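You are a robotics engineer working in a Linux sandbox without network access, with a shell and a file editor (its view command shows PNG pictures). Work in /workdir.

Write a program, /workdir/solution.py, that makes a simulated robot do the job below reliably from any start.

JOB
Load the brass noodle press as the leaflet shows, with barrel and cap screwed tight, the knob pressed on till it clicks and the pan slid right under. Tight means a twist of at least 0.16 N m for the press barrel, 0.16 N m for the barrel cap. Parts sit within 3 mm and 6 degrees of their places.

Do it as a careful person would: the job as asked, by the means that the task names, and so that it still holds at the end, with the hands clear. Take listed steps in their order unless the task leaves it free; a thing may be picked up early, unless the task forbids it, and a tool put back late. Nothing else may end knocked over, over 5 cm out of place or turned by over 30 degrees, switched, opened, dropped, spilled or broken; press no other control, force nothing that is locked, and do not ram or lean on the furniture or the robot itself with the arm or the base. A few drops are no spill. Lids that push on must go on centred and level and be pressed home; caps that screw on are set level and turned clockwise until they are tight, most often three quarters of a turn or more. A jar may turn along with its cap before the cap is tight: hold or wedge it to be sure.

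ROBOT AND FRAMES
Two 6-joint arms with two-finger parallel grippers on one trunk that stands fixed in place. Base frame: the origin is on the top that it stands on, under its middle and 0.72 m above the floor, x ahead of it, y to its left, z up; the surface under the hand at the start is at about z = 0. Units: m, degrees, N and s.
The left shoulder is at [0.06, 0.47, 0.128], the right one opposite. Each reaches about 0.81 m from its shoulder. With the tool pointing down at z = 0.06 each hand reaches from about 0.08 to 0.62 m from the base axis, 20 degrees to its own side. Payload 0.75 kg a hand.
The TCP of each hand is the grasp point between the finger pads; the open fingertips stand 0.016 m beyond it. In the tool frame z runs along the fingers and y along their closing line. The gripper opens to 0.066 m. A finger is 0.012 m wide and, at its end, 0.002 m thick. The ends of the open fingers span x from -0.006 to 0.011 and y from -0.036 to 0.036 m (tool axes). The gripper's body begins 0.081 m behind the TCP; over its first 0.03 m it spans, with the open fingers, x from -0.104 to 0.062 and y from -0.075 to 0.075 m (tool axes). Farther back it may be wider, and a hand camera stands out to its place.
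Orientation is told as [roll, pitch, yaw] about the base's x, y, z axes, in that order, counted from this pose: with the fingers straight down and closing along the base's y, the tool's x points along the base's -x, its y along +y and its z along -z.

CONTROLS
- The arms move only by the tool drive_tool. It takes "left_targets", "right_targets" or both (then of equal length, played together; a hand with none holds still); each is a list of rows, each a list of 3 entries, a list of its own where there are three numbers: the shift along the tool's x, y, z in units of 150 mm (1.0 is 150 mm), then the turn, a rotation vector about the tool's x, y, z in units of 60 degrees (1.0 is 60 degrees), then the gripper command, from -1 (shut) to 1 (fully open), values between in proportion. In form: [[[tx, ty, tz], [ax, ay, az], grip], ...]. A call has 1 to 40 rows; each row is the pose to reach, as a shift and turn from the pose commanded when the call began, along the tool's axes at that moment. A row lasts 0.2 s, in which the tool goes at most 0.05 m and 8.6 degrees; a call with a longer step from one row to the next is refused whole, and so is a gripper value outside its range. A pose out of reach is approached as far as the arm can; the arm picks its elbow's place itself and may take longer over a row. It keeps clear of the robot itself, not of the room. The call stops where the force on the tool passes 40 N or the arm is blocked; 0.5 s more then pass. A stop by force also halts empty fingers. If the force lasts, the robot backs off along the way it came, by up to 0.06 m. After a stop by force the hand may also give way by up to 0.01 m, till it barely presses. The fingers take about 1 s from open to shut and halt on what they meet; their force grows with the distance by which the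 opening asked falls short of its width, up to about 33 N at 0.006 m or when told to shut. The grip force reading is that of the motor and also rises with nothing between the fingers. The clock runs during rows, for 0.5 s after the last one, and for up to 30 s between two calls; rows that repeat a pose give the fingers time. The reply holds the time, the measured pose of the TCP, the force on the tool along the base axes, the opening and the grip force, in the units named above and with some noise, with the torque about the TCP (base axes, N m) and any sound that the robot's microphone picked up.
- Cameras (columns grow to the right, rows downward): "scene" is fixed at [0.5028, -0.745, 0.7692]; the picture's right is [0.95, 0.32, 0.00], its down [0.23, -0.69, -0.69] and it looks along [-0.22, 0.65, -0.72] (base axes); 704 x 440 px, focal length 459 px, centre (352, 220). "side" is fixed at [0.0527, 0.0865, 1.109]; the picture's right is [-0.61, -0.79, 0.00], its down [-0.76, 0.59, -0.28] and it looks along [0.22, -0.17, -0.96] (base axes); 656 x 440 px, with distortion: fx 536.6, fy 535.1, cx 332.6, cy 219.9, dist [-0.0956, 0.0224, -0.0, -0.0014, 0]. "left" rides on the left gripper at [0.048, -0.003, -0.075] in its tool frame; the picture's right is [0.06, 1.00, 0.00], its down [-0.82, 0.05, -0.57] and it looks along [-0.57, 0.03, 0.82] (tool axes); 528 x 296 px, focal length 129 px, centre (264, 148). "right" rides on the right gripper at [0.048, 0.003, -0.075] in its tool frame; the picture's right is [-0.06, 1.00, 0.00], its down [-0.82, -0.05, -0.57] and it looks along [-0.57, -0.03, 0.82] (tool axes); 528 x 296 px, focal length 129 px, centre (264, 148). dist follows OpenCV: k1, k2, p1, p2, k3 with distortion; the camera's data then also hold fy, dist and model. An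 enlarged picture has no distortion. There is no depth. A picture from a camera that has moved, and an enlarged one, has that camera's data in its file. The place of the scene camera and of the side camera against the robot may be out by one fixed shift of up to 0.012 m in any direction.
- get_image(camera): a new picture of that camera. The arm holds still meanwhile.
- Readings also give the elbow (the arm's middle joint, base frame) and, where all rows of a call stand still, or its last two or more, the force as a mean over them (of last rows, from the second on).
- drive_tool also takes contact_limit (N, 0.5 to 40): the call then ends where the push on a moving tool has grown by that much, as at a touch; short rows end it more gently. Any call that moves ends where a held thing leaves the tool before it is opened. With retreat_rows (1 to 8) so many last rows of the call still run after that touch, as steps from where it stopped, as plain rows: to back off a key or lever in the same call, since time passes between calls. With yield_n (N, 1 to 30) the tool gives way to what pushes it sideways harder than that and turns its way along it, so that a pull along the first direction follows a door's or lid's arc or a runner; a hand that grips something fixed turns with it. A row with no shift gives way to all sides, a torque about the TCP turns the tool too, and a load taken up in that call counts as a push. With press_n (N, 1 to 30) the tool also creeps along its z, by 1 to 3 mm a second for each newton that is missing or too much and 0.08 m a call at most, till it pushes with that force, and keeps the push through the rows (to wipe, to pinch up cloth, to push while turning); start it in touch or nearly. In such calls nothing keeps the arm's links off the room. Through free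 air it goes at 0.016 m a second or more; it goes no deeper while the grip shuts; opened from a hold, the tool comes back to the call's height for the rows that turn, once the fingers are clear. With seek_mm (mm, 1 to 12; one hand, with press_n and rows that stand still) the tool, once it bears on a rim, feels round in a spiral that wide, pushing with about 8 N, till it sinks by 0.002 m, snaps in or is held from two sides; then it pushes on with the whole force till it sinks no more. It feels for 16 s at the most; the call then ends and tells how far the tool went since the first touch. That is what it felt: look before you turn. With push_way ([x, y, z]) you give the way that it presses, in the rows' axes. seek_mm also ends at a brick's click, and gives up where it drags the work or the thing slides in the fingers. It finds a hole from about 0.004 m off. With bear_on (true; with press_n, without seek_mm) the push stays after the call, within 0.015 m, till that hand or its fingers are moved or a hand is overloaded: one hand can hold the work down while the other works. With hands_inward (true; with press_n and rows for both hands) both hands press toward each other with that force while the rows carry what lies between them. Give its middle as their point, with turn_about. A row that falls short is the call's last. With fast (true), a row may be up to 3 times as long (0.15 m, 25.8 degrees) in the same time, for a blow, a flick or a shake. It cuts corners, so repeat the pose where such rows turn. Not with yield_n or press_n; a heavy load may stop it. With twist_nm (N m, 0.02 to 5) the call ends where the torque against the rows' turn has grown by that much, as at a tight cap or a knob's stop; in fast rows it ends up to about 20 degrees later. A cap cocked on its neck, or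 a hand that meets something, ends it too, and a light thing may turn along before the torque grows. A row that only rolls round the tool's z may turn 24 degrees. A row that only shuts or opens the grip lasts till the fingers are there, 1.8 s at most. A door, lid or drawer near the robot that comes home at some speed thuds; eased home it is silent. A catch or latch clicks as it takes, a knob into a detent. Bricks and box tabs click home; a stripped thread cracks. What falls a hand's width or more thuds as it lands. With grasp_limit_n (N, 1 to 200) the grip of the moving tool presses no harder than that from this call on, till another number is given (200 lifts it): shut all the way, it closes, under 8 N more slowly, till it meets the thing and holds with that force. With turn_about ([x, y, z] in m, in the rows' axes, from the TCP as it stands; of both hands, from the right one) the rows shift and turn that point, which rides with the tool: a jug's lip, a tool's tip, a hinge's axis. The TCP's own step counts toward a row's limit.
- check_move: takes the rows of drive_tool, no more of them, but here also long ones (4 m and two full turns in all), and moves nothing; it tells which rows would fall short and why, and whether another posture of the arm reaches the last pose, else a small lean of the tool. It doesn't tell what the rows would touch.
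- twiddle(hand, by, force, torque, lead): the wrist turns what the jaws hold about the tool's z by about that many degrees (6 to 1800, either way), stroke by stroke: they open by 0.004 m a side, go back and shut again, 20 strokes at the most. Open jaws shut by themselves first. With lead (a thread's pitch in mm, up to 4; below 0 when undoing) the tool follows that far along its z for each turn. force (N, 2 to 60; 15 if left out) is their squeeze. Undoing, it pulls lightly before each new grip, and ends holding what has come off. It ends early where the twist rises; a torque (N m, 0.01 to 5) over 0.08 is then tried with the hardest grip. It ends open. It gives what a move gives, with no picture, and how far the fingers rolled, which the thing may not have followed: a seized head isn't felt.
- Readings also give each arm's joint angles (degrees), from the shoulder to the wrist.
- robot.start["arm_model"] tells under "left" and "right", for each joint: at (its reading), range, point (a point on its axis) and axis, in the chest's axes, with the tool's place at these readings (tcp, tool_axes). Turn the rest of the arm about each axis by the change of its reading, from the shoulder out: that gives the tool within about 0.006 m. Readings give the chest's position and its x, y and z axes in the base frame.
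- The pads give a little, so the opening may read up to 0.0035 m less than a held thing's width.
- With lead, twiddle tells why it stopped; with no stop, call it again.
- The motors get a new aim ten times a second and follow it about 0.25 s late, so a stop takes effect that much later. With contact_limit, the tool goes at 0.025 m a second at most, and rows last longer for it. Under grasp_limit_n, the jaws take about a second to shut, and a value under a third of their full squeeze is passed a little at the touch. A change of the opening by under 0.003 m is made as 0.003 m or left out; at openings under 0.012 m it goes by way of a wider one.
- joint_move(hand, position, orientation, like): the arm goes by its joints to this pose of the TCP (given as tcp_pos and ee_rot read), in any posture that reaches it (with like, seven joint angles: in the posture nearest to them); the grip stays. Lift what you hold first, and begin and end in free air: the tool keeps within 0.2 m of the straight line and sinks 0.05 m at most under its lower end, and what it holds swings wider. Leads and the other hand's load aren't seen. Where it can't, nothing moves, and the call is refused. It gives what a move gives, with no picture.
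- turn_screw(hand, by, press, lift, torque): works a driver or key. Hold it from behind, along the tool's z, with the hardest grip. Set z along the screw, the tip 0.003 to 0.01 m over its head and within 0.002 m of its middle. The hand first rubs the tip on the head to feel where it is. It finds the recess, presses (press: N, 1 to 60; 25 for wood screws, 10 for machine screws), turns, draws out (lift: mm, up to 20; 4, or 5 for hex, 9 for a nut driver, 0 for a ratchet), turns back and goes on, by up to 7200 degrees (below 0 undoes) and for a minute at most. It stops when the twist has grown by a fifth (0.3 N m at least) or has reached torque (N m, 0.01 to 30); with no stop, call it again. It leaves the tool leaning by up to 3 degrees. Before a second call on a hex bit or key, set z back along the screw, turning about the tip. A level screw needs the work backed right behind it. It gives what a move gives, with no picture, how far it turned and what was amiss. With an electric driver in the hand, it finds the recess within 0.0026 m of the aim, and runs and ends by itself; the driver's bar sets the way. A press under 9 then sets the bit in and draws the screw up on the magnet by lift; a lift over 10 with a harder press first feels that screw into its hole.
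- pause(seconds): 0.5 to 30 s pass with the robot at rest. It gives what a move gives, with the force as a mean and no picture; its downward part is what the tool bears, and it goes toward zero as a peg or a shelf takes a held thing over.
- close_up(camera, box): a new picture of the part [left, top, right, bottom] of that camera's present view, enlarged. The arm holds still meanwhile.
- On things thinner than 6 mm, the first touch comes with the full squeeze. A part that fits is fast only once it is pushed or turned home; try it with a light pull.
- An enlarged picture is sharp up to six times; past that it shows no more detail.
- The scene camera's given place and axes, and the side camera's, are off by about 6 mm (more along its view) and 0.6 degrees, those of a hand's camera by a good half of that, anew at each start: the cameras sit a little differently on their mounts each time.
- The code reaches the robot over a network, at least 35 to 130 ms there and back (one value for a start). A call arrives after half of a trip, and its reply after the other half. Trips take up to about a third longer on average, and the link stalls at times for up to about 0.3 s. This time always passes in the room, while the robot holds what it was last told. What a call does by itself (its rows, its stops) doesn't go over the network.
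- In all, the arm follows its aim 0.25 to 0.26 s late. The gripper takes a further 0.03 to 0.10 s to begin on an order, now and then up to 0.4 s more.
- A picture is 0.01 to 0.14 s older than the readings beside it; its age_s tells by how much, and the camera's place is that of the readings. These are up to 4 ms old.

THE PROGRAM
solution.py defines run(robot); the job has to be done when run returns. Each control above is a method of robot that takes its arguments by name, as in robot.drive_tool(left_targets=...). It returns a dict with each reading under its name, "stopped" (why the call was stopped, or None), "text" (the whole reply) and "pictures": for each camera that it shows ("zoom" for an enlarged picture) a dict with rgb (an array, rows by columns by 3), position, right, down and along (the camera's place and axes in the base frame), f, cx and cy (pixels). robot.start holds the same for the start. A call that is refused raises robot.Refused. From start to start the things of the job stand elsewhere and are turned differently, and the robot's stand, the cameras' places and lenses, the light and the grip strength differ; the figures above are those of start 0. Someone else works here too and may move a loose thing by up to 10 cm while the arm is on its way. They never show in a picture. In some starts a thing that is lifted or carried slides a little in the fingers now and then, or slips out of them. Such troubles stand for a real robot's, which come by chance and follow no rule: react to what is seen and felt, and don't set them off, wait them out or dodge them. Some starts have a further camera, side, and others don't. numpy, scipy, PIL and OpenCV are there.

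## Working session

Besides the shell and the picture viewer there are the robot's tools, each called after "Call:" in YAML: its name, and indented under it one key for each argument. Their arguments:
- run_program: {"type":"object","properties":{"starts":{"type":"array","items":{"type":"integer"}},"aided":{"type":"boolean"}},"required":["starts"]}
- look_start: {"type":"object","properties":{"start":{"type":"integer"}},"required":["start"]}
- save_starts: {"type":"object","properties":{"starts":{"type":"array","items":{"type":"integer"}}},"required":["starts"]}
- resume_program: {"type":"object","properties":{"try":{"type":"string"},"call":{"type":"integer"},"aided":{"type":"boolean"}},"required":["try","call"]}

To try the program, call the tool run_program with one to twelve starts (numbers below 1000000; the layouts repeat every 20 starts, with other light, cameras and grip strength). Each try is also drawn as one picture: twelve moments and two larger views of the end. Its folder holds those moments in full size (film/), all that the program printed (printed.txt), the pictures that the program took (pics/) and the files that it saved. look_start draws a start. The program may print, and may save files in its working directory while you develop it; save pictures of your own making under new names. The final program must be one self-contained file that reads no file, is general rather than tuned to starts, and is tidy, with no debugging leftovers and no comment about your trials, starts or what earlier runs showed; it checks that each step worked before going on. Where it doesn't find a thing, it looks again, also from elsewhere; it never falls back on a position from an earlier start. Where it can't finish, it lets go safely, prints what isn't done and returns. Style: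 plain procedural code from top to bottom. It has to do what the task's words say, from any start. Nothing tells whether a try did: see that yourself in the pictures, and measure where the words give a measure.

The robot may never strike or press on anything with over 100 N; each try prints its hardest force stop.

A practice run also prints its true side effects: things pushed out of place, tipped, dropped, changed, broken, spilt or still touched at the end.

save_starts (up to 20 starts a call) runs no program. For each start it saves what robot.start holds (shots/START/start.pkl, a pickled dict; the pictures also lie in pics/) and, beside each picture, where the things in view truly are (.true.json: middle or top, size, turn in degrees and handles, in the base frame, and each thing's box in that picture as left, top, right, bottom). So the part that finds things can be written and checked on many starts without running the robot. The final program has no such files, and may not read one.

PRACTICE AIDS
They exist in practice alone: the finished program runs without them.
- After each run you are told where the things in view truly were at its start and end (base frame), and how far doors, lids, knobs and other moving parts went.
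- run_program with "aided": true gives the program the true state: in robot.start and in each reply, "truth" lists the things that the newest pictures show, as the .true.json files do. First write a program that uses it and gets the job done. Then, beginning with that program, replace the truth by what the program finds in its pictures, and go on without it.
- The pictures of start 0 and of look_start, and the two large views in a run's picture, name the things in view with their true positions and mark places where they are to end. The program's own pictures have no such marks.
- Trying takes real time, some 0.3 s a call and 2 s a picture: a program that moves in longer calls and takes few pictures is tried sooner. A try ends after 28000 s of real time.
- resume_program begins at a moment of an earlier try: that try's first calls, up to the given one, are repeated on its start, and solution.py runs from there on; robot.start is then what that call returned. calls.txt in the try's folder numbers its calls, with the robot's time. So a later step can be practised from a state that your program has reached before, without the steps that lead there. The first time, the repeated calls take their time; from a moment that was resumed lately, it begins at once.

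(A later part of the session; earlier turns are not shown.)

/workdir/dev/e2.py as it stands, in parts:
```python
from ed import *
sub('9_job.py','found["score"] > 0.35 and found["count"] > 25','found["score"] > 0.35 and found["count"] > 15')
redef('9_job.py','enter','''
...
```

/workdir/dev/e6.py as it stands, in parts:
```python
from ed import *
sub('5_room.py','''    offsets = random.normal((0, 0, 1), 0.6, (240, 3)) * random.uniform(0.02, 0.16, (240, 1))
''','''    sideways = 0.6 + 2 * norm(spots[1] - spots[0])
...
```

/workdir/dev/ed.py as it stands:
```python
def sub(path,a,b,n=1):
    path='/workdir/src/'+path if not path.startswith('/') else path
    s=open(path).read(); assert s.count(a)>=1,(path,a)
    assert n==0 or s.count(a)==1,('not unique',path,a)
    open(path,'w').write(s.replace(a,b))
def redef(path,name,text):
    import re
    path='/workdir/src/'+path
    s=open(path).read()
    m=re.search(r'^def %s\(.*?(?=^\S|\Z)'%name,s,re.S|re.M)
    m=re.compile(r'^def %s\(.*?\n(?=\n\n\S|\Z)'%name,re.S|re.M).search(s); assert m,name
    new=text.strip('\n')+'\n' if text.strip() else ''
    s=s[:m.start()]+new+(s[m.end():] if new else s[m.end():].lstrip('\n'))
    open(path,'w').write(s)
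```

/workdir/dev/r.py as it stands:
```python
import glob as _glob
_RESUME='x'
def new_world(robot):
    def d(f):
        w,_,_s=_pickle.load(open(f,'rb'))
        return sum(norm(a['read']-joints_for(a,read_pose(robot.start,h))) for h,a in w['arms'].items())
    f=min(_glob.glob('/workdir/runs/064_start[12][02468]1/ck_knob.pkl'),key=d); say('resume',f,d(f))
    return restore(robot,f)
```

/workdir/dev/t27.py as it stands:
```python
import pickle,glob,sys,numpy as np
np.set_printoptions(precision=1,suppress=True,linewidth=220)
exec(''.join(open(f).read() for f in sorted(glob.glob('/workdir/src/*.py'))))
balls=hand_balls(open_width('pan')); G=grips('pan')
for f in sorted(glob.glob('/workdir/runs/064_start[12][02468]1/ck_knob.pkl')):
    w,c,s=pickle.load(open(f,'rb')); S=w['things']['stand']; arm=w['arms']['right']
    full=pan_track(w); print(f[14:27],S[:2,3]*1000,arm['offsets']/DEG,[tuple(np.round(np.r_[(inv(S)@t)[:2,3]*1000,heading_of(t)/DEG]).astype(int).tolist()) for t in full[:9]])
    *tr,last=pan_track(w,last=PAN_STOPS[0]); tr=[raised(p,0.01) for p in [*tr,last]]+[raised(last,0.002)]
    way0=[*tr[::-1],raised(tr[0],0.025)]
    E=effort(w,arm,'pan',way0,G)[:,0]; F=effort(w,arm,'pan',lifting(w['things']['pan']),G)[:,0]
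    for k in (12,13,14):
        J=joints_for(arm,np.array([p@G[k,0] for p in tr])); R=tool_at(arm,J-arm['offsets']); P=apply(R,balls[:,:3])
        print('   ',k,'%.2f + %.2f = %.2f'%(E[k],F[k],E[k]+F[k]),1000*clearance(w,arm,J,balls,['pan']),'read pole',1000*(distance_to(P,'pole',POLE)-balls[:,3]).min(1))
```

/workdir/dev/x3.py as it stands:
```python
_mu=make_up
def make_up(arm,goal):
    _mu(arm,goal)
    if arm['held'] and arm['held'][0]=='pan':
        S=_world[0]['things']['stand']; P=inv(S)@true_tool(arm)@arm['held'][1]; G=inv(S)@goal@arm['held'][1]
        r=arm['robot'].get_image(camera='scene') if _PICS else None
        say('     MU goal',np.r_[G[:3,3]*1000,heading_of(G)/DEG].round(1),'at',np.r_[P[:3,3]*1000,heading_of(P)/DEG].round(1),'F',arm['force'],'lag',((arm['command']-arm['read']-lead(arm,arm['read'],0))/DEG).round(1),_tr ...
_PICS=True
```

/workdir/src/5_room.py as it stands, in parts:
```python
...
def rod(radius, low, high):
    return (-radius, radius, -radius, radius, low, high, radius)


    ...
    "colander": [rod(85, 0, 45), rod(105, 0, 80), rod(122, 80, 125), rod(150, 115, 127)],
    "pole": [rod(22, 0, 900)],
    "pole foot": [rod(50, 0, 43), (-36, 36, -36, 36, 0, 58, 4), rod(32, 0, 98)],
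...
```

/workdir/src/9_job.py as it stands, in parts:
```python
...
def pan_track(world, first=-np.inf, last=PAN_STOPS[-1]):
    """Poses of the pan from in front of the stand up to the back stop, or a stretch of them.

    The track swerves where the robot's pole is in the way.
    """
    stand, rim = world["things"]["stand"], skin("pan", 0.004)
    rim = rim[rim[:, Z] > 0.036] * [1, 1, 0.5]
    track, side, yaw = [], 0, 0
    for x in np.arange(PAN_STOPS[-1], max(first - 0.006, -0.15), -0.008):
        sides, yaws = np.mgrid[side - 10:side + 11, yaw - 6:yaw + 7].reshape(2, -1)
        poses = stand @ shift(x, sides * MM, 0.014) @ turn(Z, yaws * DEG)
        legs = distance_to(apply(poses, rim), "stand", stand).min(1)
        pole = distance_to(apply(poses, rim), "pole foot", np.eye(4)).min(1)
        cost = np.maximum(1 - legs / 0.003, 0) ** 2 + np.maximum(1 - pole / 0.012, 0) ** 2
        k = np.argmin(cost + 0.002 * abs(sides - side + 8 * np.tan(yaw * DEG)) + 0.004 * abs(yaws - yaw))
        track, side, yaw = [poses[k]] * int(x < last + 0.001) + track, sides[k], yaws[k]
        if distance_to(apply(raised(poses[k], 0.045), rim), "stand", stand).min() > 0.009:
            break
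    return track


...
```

```bash
cd /workdir/dev && python3 - <<'E'
from ed import *
sub('9_job.py','yaw - 6:yaw + 7]','yaw - 10:yaw + 11]')
sub('9_job.py','np.maximum(1 - pole / 0.012, 0)','np.maximum(1 - pole / 0.018, 0)')
E
cd /workdir; python3 dev/t27.py | cut -c1-160; sed -n '/^\[82[3-9]/,$p' runs/067_start221/log.txt | grep -v "MU\|would meet\|RESYNC\|creep" | sed -E "s/ +/ /g" | cut -c1-170 | sed -n 1,30p; grep -B6 -A1 "push \[0" runs/066_start201/log.txt | head -9 | sed -E "s/ +/ /g" | cut -c1-170
```

```text
064_start141/ [183.2 -52.2] [-0.7 -0.4  0.5  0.8 -0.3  0.7] [(-116, -37, 30), (-108, -32, 30), (-100, -27, 30), (-92, -23, 30), (-84, -17, 27), (-76, -9, 17), (
    12 inf + 0.39 = inf [ 19.3  20.2  19.8  19.6  10.5   1.1  -7.5 -15.6 -15.6] read pole [15.9 16.4 17.  18.1 18.1 21.9 28.3 29.4 28.2]
    13 1.00 + 0.27 = 1.27 [20.  19.6 20.5 20.6 18.3 17.8 10.1 11.  10.4] read pole [17.2 16.2 16.5 17.9 14.6 12.7 23.3 22.9 22.4]
    14 1.04 + 0.17 = 1.21 [22.5 20.4 19.7 21.1 16.1  8.9  9.  15.4 14.1] read pole [20.4 17.7 16.3 17.1 13.2  4.1 11.3 19.5 17.3]
064_start161/ [183.9 -51.6] [-0.8 -0.6  0.7  0.8 -0.5  0.9] [(-116, -38, 31), (-108, -33, 31), (-100, -28, 31), (-92, -23, 30), (-84, -17, 27), (-76, -9, 17), (
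    12 inf + 0.39 = inf [ 20.2  21.2  21.1  19.6  10.5   1.   -7.6 -15.7 -15.7] read pole [16.  16.3 17.7 17.2 17.2 21.1 27.8 28.9 27.7]
    13 0.98 + 0.26 = 1.25 [21.2 20.7 21.6 20.3 18.2 18.2 10.3 10.9 10.3] read pole [17.9 16.5 16.7 17.  13.6 11.7 22.5 22.4 21.9]
    14 1.02 + 0.17 = 1.19 [23.9 21.8 21.  21.  15.9  9.1  9.2 15.8 14.6] read pole [21.5 18.6 16.9 16.  12.2  3.1 10.4 18.7 16.5]
064_start181/ [183.6 -52.4] [-0.8 -0.4  0.4  0.8 -0.2  1.1] [(-116, -37, 30), (-108, -32, 30), (-100, -27, 30), (-92, -22, 30), (-84, -17, 27), (-76, -9, 17), (
    12 inf + 0.39 = inf [ 19.5  20.4  20.   19.5  10.6   1.1  -7.5 -15.6 -15.6] read pole [16.1 16.6 17.4 17.7 18.3 21.8 29.2 30.3 29.1]
    13 0.97 + 0.26 = 1.24 [20.1 19.8 20.6 19.9 18.5 18.2 10.4 11.  10.4] read pole [17.6 16.4 16.7 17.4 14.9 12.7 23.1 23.9 23.4]
    14 1.00 + 0.17 = 1.17 [22.5 20.5 19.9 20.6 16.3  9.3  9.4 15.8 14.5] read pole [20.8 18.  16.5 16.5 13.6  4.2 11.  19.2 17. ]
064_start201/ [182.2 -51.3] [-0.6 -0.5  0.6  0.8 -0.4  0.6] [(-116, -38, 31), (-108, -33, 31), (-100, -28, 31), (-92, -23, 31), (-84, -17, 27), (-76, -9, 17), (
    12 inf + 0.39 = inf [ 19.5  20.3  20.4  19.4  10.2   0.8  -7.8 -15.9 -15.9] read pole [16.5 16.8 18.  18.2 17.6 21.5 27.6 28.7 27.5]
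    13 1.11 + 0.26 = 1.37 [20.8 20.  20.7 20.7 17.3 16.7  9.  10.6 10.1] read pole [18.3 17.  17.2 18.3 14.  12.2 23.  22.2 21.7]
    14 1.15 + 0.17 = 1.32 [23.8 21.5 20.4 20.8 15.2  7.8  8.  14.3 13. ] read pole [21.9 19.  17.4 17.2 12.6  3.6 11.  19.3 17. ]
064_start221/ [178.9 -51.9] [-0.  -0.7  0.7  0.7 -0.3  1.1] [(-116, -39, 32), (-108, -34, 32), (-100, -29, 32), (-92, -24, 32), (-84, -17, 27), (-76, -9, 17), (
    12 inf + 0.39 = inf [ 19.7  19.8  21.2  19.8  10.3   0.8  -7.8 -15.8 -15.8] read pole [17.6 17.7 19.3 19.7 17.8 21.9 28.1 29.3 28.1]
    13 1.32 + 0.26 = 1.59 [22.  20.6 20.5 21.8 15.7 14.   7.  10.8 10.1] read pole [19.7 18.3 18.3 19.7 14.  12.5 23.4 22.5 22. ]
    14 1.42 + 0.17 = 1.60 [26.  23.1 21.4 21.  14.4  5.5  6.2 11.4  9.8] read pole [23.5 20.5 18.8 18.5 12.5  3.6 11.2 19.5 17.3]
064_start241/ [184.7 -53.2] [-0.9 -0.5  0.6  0.8 -0.2  0.6] [(-116, -36, 29), (-108, -32, 29), (-100, -27, 29), (-92, -22, 29), (-84, -17, 27), (-76, -9, 17), (
    12 inf + 0.40 = inf [ 19.8  20.9  20.8  19.5  10.6   1.1  -7.5 -15.6 -15.6] read pole [15.1 16.6 16.7 17.1 18.3 21.9 28.7 29.8 28.7]
    13 0.97 + 0.27 = 1.24 [20.  20.7 20.9 20.3 19.9 19.5 11.8 11.  10.4] read pole [16.1 16.  16.5 16.4 14.9 12.7 23.1 23.4 22.9]
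    14 0.87 + 0.17 = 1.05 [21.8 21.  20.5 20.8 17.6 10.6 10.7 17.1 15.8] read pole [19.  17.2 15.9 16.  13.6  4.2 11.1 19.3 17.1]
[833 780s] push [0. 0. 0.] read [-0.6, -4.9, -0.4] None z 56.8
[834 782s] PRINT Setback: the pan jams between the legs.
[835 783s] push [0. 0. 0.] read [-0.6, -4.0, 1.3] None z 49.7
[839 792s] fit work 0.64 n48 moved [0.77 0.27 0.51] [0.09 0.58 0.47] sd [0.39 0.33 0.65 0.55 0.63 0.45]
[868 828s] SURVEY {'pan': ([240.0, -258.0, 20.0], 0)} stand [178.85 -51.85]
[868 828s] PLAN pan right 13 -45.0 None 0.2s
[870 839s] fit pan 0.77 n137 moved [-0.09 -0.09 -1.31] [-0.34 0.16 0.23] sd [0.27 0.19 0.54 0.4 0.33 0.26]
[872 841s] fit pan 0.68 n85 moved [-0.71 -1.4 0.1 ] [ 0.16 -0.1 -0.8 ] sd [0.35 0.17 0.36 0.42 0.41 0.44]
[877 844s] fit pan 0.66 n100 moved [ 0.8 -0.03 0.39] [-0.06 -0.12 -0.26] sd [0.31 0.13 0.24 0.39 0.4 0.38]
[884 849s] fit pan 0.81 n177 moved [-0.3 -0.3 0.89] [-0.14 0. 0.34] sd [0.31 0.08 0.11 0.36 0.33 0.27]
[889 853s] GRASP pan right opening 13.3 est [ 36.3 -207.99 19.83] truth ([0.218, -0.258, 0.02], 0, -89.0) tilt 15
[891 855s] fit work 0.54 n44 moved [-0.42 -0.2 -0.98] [-0.13 0.59 0.55] sd [0.51 0.35 0.73 0.56 0.7 0.47]
[891 855s] fit work 0.47 n45 moved [ 0.04 -0.15 -0.36] [-0.1 1.19 0.5 ] sd [0.58 0.35 0.89 0.55 0.84 0.48]
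[895 861s] fit work 0.00 n0 moved [0. 0. 0.] [ 0. 0. -0.] sd [2. 2. 2. 0.34 0.34 0.34]
[895 861s] fit work 0.67 n93 moved [ 0.36 0.09 -0.1 ] [0.02 0.07 0.05] sd [0.74 0.88 1.09 0.2 0.17 0.18]
[895 861s] fit work 0.67 n96 moved [-0.25 0.13 0.32] [-0.02 0.07 -0.09] sd [0.4 0.36 1.58 0.12 0.14 0.15]
[895 861s] fit work 0.54 n47 moved [-0.02 -0.81 0.43] [ 0.05 -0.29 0.37] sd [0.51 0.49 0.78 0.61 0.76 0.54]
[895 861s] fit work 0.59 n45 moved [ 0.04 -0.7 0.56] [ 0.12 -0.43 0.36] sd [0.56 0.5 0.89 0.63 0.84 0.54]
[895 861s] fit work 0.68 n107 moved [0.99 0.35 2.79] [0.29 0.15 0.59] sd [0.25 0.24 0.47 0.35 0.31 0.16]
[895 861s] AIM pan views 3 est [-137.7 -46.61 68.76] 0.4 true [-137. -45. 69.] 0 rod 
[899 863s] fit work 0.00 n0 moved [0. 0. 0.] [ 0. 0. -0.] sd [2. 2. 2. 0.34 0.34 0.34]
[899 863s] fit work 0.64 n88 moved [ 0.31 0.11 -0.12] [0.04 0.06 0.04] sd [0.78 0.9 1.14 0.21 0.17 0.18]
[899 863s] fit work 0.66 n97 moved [ 0.59 0.02 -0.33] [-0.04 -0.22 -0.04] sd [0.42 0.35 1.57 0.12 0.15 0.15]
[899 863s] fit work 0.54 n49 moved [-0.2 -0.63 -0.27] [-0.02 -0.24 0.25] sd [0.5 0.5 0.81 0.61 0.78 0.53]
[899 863s] fit work 0.52 n48 moved [-0.19 -0.56 -0.23] [ 0.04 -0.31 0.27] sd [0.57 0.53 0.96 0.64 0.88 0.53]
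[899 863s] fit work 0.73 n106 moved [0.98 0.46 3.12] [ 0.61 -0.08 0.22] sd [0.27 0.26 0.49 0.36 0.32 0.18]
[899 863s] AIM pan views 3 est [-138.35 -46.56 49.28] 0.7 true [-137. -45. 50.] 0 rod 
[903 864s] fit work 0.00 n0 moved [0. 0. 0.] [ 0. 0. -0.] sd [2. 2. 2. 0.34 0.34 0.34]
[903 864s] fit work 0.63 n87 moved [ 0.43 0.2 -0.24] [0.02 0.05 0.04] sd [0.81 0.92 1.17 0.21 0.17 0.18]
[903 864s] fit work 0.70 n96 moved [ 1.63 -0.16 0.84] [-0.14 0.18 0.03] sd [0.41 0.37 1.57 0.13 0.18 0.16]
[743 754s] MU goal [-92. -17. 24.6 23.7] at [-92.4 -16.6 24.7 23.9] F [ 0. -6.8 -1.7] lag [-0. 0.6 0. -0.1 -0.1 0.3] ([0.068, -0.077, 0.045], 1, -66.0)
[745 754s] MU goal [-83.9 -9. 24.6 17.7] at [-86.4 -13.2 23.7 19.5] F [-0.7 -6.2 0.2] lag [-0.2 0.8 -0.5 0.1 0.1 0.3] ([0.073, -0.072, 0.044], 1, -70.0)
[747 755s] MU goal [-83.9 -9. 24.6 17.7] at [-83.8 -8.4 24.8 18.2] F [-1. -6.8 -1.6] lag [-0.1 0.7 -0.2 0.1 0.1 0.4] ([0.075, -0.067, 0.045], 1, -72.0)
[749 756s] MU goal [-75.9 -4. 24.7 11.7] at [-81.1 -7. 24.7 13.6] F [-1.9 -7.9 -0.4] lag [-0.3 0.9 -0.4 -0.2 -0.2 0.5] ([0.077, -0.064, 0.043], 4, -76.0)
[751 757s] MU goal [-75.9 -4. 24.7 11.7] at [-81.8 -6.6 24.6 12.9] F [ -2.1 -13.4 2.5] lag [-0.8 1. -0.7 -0.4 -0.5 0.8] ([0.077, -0.063, 0.043], 4, -77.0)
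[753 758s] MU goal [-75.9 -4. 24.7 11.7] at [-81.9 -6.4 24.6 12.8] F [ -4. -17.9 3.9] lag [-1.3 1.1 -0.8 -0.5 -1. 1. ] ([0.076, -0.063, 0.042], 4, -77.0)
[754 759s] push [0. 0. 0.] read [0.2, -3.4, -2.0] None z 59.2
[758 761s] fit work 0.00 n0 moved [0. 0. 0.] [0. 0. 0.] sd [2. 2. 2. 0.34 0.34 0.34]
--
```

```bash
cd /workdir/dev && python3 - <<'E'
from ed import *
sub('5_room.py','"pole": [rod(22, 0, 900)]','"pole": [rod(26, 0, 900)]')
E
cd /workdir; python3 dev/t27.py | grep -v "^    12\|^064" | cut -c1-90; ./build.sh dev/dbg.py dev/whole.py dev/x3.py dev/r.py
```

```text
    13 1.00 + 0.27 = 1.27 [16.  15.6 16.5 16.6 14.3 13.8 10.1 11.  10.4] read pole [13.2 1
    14 1.50 + 0.17 = 1.67 [18.5 16.4 15.7 17.1 12.1  4.9  9.  15.4 14.1] read pole [16.4 1
    13 0.98 + 0.26 = 1.25 [17.2 16.7 17.6 16.3 14.2 14.2 10.3 10.9 10.3] read pole [13.9 1
    14 1.47 + 0.17 = 1.64 [19.9 17.8 17.  17.  11.9  5.1  9.2 15.8 14.6] read pole [17.5 1
    13 0.97 + 0.26 = 1.24 [16.1 15.8 16.6 15.9 14.5 14.2 10.4 11.  10.4] read pole [13.6 1
    14 1.46 + 0.17 = 1.63 [18.5 16.5 15.9 16.6 12.3  5.3  9.4 15.8 14.5] read pole [16.8 1
    13 1.11 + 0.26 = 1.37 [16.8 16.  16.7 16.7 13.3 12.7  9.  10.6 10.1] read pole [14.3 1
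    14 1.65 + 0.17 = 1.81 [19.8 17.5 16.4 16.8 11.2  3.8  8.  14.3 13. ] read pole [17.9 1
    13 1.32 + 0.26 = 1.59 [18.  16.6 16.5 17.8 11.7 10.   7.  10.8 10.1] read pole [15.7 1
    14 inf + 0.17 = inf [22.  19.1 17.4 17.  10.4  1.5  6.2 11.4  9.8] read pole [19.5 16.
    13 0.97 + 0.27 = 1.24 [16.  16.7 16.9 16.3 15.9 15.5 11.8 11.  10.4] read pole [12.1 1
    14 1.29 + 0.17 = 1.47 [17.8 17.  16.5 16.8 13.6  6.6 10.7 17.1 15.8] read pole [15.  1
```

Call:
resume_program:
  try: "064_start221"
  call: 688
  aided: true

```text
start 221: the program ran to its end; ended at 1133 s after 525 calls; force stops 0; side effects: none; picture: runs/072_start221/film.png
truly, at the start (base frame, m): die cup middle [0.183, 0.201, 0.009], turned 157.0 degrees; pandan dough middle [0.039, -0.082, 0.023], turned -102.0 degrees; piston middle [0.124, 0.083, 0.044], turned 42.0 degrees; catch pan middle [0.332, -0.373, 0.02], turned 180.0 degrees; press barrel middle [0.311, 0.057, 0.026], turned 93.0 degrees; barrel cap middle [0.024, -0.2, 0.009], turned 178.0 degrees; push knob middle [0.14, -0.241, 0.016], turned 57.0 degrees; leaflet middle [0.479, -0.05, 0.133], turned -87.0 degrees; flat dough saucer middle [0.09, 0.25, 0.003], turned -90.0 degrees; colander middle [0.47, 0.39, 0.063], turned -82.0 degrees
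truly, at the end (base frame, m): piston middle [0.18, -0.051, 0.182], turned 32.0 degrees; catch pan middle [0.103, -0.055, 0.034], turned -86.0 degrees; press barrel middle [0.18, -0.05, 0.13], turned 76.0 degrees; barrel cap middle [0.18, -0.05, 0.169], turned 161.0 degrees; push knob middle [0.18, -0.051, 0.23], turned 60.0 degrees; colander middle [0.47, 0.39, 0.063], turned -82.0 degrees; flat dough saucer middle [0.09, 0.25, 0.003], turned -90.0 degrees
Setback: the pan jams between the legs.
Setback: the pan jams between the legs.
Setback: the left hand has no grip for the pan.
Setback: the left hand has no grip for the pan.
Setback: the left hand has no grip for the pan.
Setback: the left hand has no grip for the pan.
Setback: the left hand has no grip for the pan.
Setback: the left hand has no grip for the pan.
Stopping: the pan could not be fitted. Not fitted: pan
```

Call:
resume_program:
  try: "064_start241"
  call: 682
  aided: true

```text
start 241: the program ran to its end; ended at 1113 s after 354 calls; force stops 0; side effects: none; picture: runs/073_start241/film.png
truly, at the start (base frame, m): die cup middle [0.183, 0.201, 0.009], turned 157.0 degrees; pandan dough middle [0.039, -0.082, 0.023], turned -102.0 degrees; piston middle [0.124, 0.083, 0.044], turned 42.0 degrees; catch pan middle [0.332, -0.373, 0.02], turned 180.0 degrees; press barrel middle [0.311, 0.057, 0.026], turned 93.0 degrees; barrel cap middle [0.024, -0.2, 0.009], turned 178.0 degrees; push knob middle [0.14, -0.241, 0.016], turned 57.0 degrees; leaflet middle [0.479, -0.05, 0.133], turned -87.0 degrees; flat dough saucer middle [0.09, 0.25, 0.003], turned -90.0 degrees; colander middle [0.47, 0.39, 0.063], turned -82.0 degrees
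truly, at the end (base frame, m): piston middle [0.18, -0.05, 0.182], turned 40.0 degrees; catch pan middle [0.108, -0.054, 0.034], turned -86.0 degrees; press barrel middle [0.18, -0.05, 0.13], turned 131.0 degrees; barrel cap middle [0.18, -0.05, 0.169], turned 136.0 degrees; push knob middle [0.18, -0.05, 0.23], turned 64.0 degrees; colander middle [0.47, 0.39, 0.063], turned -82.0 degrees; flat dough saucer middle [0.09, 0.25, 0.003], turned -90.0 degrees
Setback: the pan jams between the legs.
Setback: the pan slipped out of the fingers.
Setback: the pan is not where it was.
Setback: the left hand has no grip for the pan.
Setback: the left hand has no grip for the pan.
Setback: the left hand has no grip for the pan.
Setback: the left hand has no grip for the pan.
Setback: the left hand has no grip for the pan.
Stopping: the pan could not be fitted. Not fitted: pan
```

Call:
resume_program:
  try: "064_start201"
  call: 694
  aided: true

```text
start 201: the program ran to its end; ended at 1141 s after 488 calls; force stops 0; side effects: none; picture: runs/074_start201/film.png
truly, at the start (base frame, m): die cup middle [0.184, 0.201, 0.009], turned 157.0 degrees; pandan dough middle [0.039, -0.082, 0.023], turned -102.0 degrees; piston middle [0.124, 0.083, 0.044], turned 42.0 degrees; catch pan middle [0.332, -0.373, 0.02], turned 180.0 degrees; press barrel middle [0.311, 0.057, 0.026], turned 93.0 degrees; barrel cap middle [0.024, -0.2, 0.009], turned 178.0 degrees; push knob middle [0.14, -0.241, 0.016], turned 57.0 degrees; leaflet middle [0.479, -0.051, 0.133], turned -87.0 degrees; flat dough saucer middle [0.09, 0.25, 0.003], turned -90.0 degrees; colander middle [0.47, 0.39, 0.063], turned -82.0 degrees
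truly, at the end (base frame, m): piston middle [0.18, -0.051, 0.182], turned 44.0 degrees; catch pan middle [0.102, -0.052, 0.034], turned -86.0 degrees; press barrel middle [0.18, -0.05, 0.13], turned 79.0 degrees; barrel cap middle [0.18, -0.05, 0.169], turned 160.0 degrees; push knob middle [0.18, -0.051, 0.23], turned 56.0 degrees; colander middle [0.47, 0.39, 0.063], turned -82.0 degrees; flat dough saucer middle [0.09, 0.25, 0.003], turned -90.0 degrees
Setback: the pan jams between the legs.
Setback: the pan jams between the legs.
Setback: the left hand has no grip for the pan.
Setback: the left hand has no grip for the pan.
Setback: the left hand has no grip for the pan.
Setback: the left hand has no grip for the pan.
Setback: the left hand has no grip for the pan.
Setback: the left hand has no grip for the pan.
Stopping: the pan could not be fitted. Not fitted: pan
```

```bash
cd /workdir; for r in runs/07[2-4]_*; do echo $r MU $(grep -c "MU" $r/log.txt) refusals $(grep -c "would meet" $r/log.txt); grep "PLAN\|GRASP\|push \[0" $r/log.txt | cut -c1-130; done
```

```text
runs/072_start221 MU 136 refusals 0
[689 702s] PLAN pan right 13 -45.0 None 0.2s
[709 718s] GRASP pan right opening 13.3 est [ 149.16 -321.2    19.43] truth ([0.331, -0.374, 0.02], 0, 180.0) tilt 15
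[760 749s]   push [0. 0. 0.] read [-0.5, -5.2, -1.5] None z 52.8
[799 769s]   push [0. 0. 0.] read [-0.1, -2.4, 2.2] None z 53.1
[838 788s]   push [0. 0. 0.] read [0.3, 0.5, 1.0] None z 55.1
[840 792s]   push [0. 0. 0.] read [0.0, 3.6, -2.8] None z 56.0
[874 839s] PLAN pan right 13 -45.0 None 0.2s
[894 865s] GRASP pan right opening 13.3 est [  37.09 -208.44   20.05] truth ([0.219, -0.258, 0.02], 0, -89.0) tilt 15
[943 894s]   push [0. 0. 0.] read [0.5, 0.0, 0.9] None z 54.4
[986 915s]   push [0. 0. 0.] read [-0.4, 2.8, -2.2] None z 56.0
[1019 932s]   push [0. 0. 0.] read [-0.5, -5.6, -0.2] None z 58.3
[1021 936s]   push [0. 0. 0.] read [-0.7, -1.1, -3.1] None z 57.0
[1055 977s] PLAN pan right 13 -45.0 None 0.3s
[1075 1003s] GRASP pan right opening 13.3 est [  37.05 -208.37   19.96] truth ([0.219, -0.259, 0.02], 0, -89.0) tilt 15
[1120 1030s]   push [0. 0. 0.] read [-0.3, -2.0, 1.9] None z 54.1
runs/073_start241 MU 71 refusals 0
[683 748s] PLAN pan right 13 -45.0 None 0.2s
[703 767s] GRASP pan right opening 13.3 est [ 148.4  -323.31   19.61] truth ([0.333, -0.373, 0.02], 0, 179.0) tilt 15
[744 796s]   push [0. 0. 0.] read [-0.1, 1.2, 1.9] None z 56.7
[779 817s]   push [0. 0. 0.] read [0.2, -1.6, 1.6] None z 61.1
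[814 838s]   push [0. 0. 0.] read [-0.2, -1.9, 2.3] None z 60.9
[816 842s]   push [0. 0. 0.] read [-0.3, 3.5, -1.2] None z 62.2
[848 889s] PLAN pan right 13 -45.0 None 0.2s
[869 918s] GRASP pan right opening 13.3 est [  33.11 -204.51   19.47] truth ([0.216, -0.254, 0.02], 0, -90.0) tilt 14
[871 922s]   push [0. 0. 0.] read [-0.6, -0.8, 0.2] None z 71.7
[895 950s] PLAN pan right 13 -45.0 None 0.2s
[915 978s] GRASP pan right opening 13.3 est [  31.15 -203.25   18.62] truth ([0.214, -0.252, 0.02], 0, -90.0) tilt 14
[954 1006s]   push [0. 0. 0.] read [0.6, -4.4, 2.7] None z 60.3
[1007 1040s]   push [0. 0. 0.] read [0.3, 1.7, -0.3] None z 109.7
runs/074_start201 MU 117 refusals 0
[695 720s] PLAN pan right 13 -45.0 None 0.3s
[715 736s] GRASP pan right opening 13.5 est [ 148.69 -322.59   18.56] truth ([0.332, -0.373, 0.02], 0, 180.0) tilt 15
[754 762s]   push [0. 0. 0.] read [0.6, -3.5, -3.0] None z 59.4
[787 779s]   push [0. 0. 0.] read [0.1, -2.0, 0.2] None z 59.1
[820 796s]   push [0. 0. 0.] read [-0.2, -4.9, -1.4] None z 58.5
[822 800s]   push [0. 0. 0.] read [0.3, 0.7, -3.3] None z 58.7
[856 847s] PLAN pan right 13 -45.0 None 0.2s
[877 876s] GRASP pan right opening 13.3 est [  33.11 -208.49   19.52] truth ([0.216, -0.258, 0.02], 0, -91.0) tilt 14
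[920 904s]   push [0. 0. 0.] read [0.3, -4.2, 0.9] None z 61.7
[961 925s]   push [0. 0. 0.] read [0.0, -3.6, -0.9] None z 58.9
[994 944s]   push [0. 0. 0.] read [-0.1, -3.1, -0.6] None z 58.8
[996 948s]   push [0. 0. 0.] read [-0.3, 0.6, -2.8] None z 59.9
[1030 987s] PLAN pan right 13 -45.0 None 0.3s
[1050 1014s] GRASP pan right opening 13.5 est [  33.84 -208.49   19.52] truth ([0.216, -0.258, 0.02], 0, -89.0) tilt 14
[1101 1045s]   push [0. 0. 0.] read [-0.2, -4.1, 0.1] None z 60.6
```

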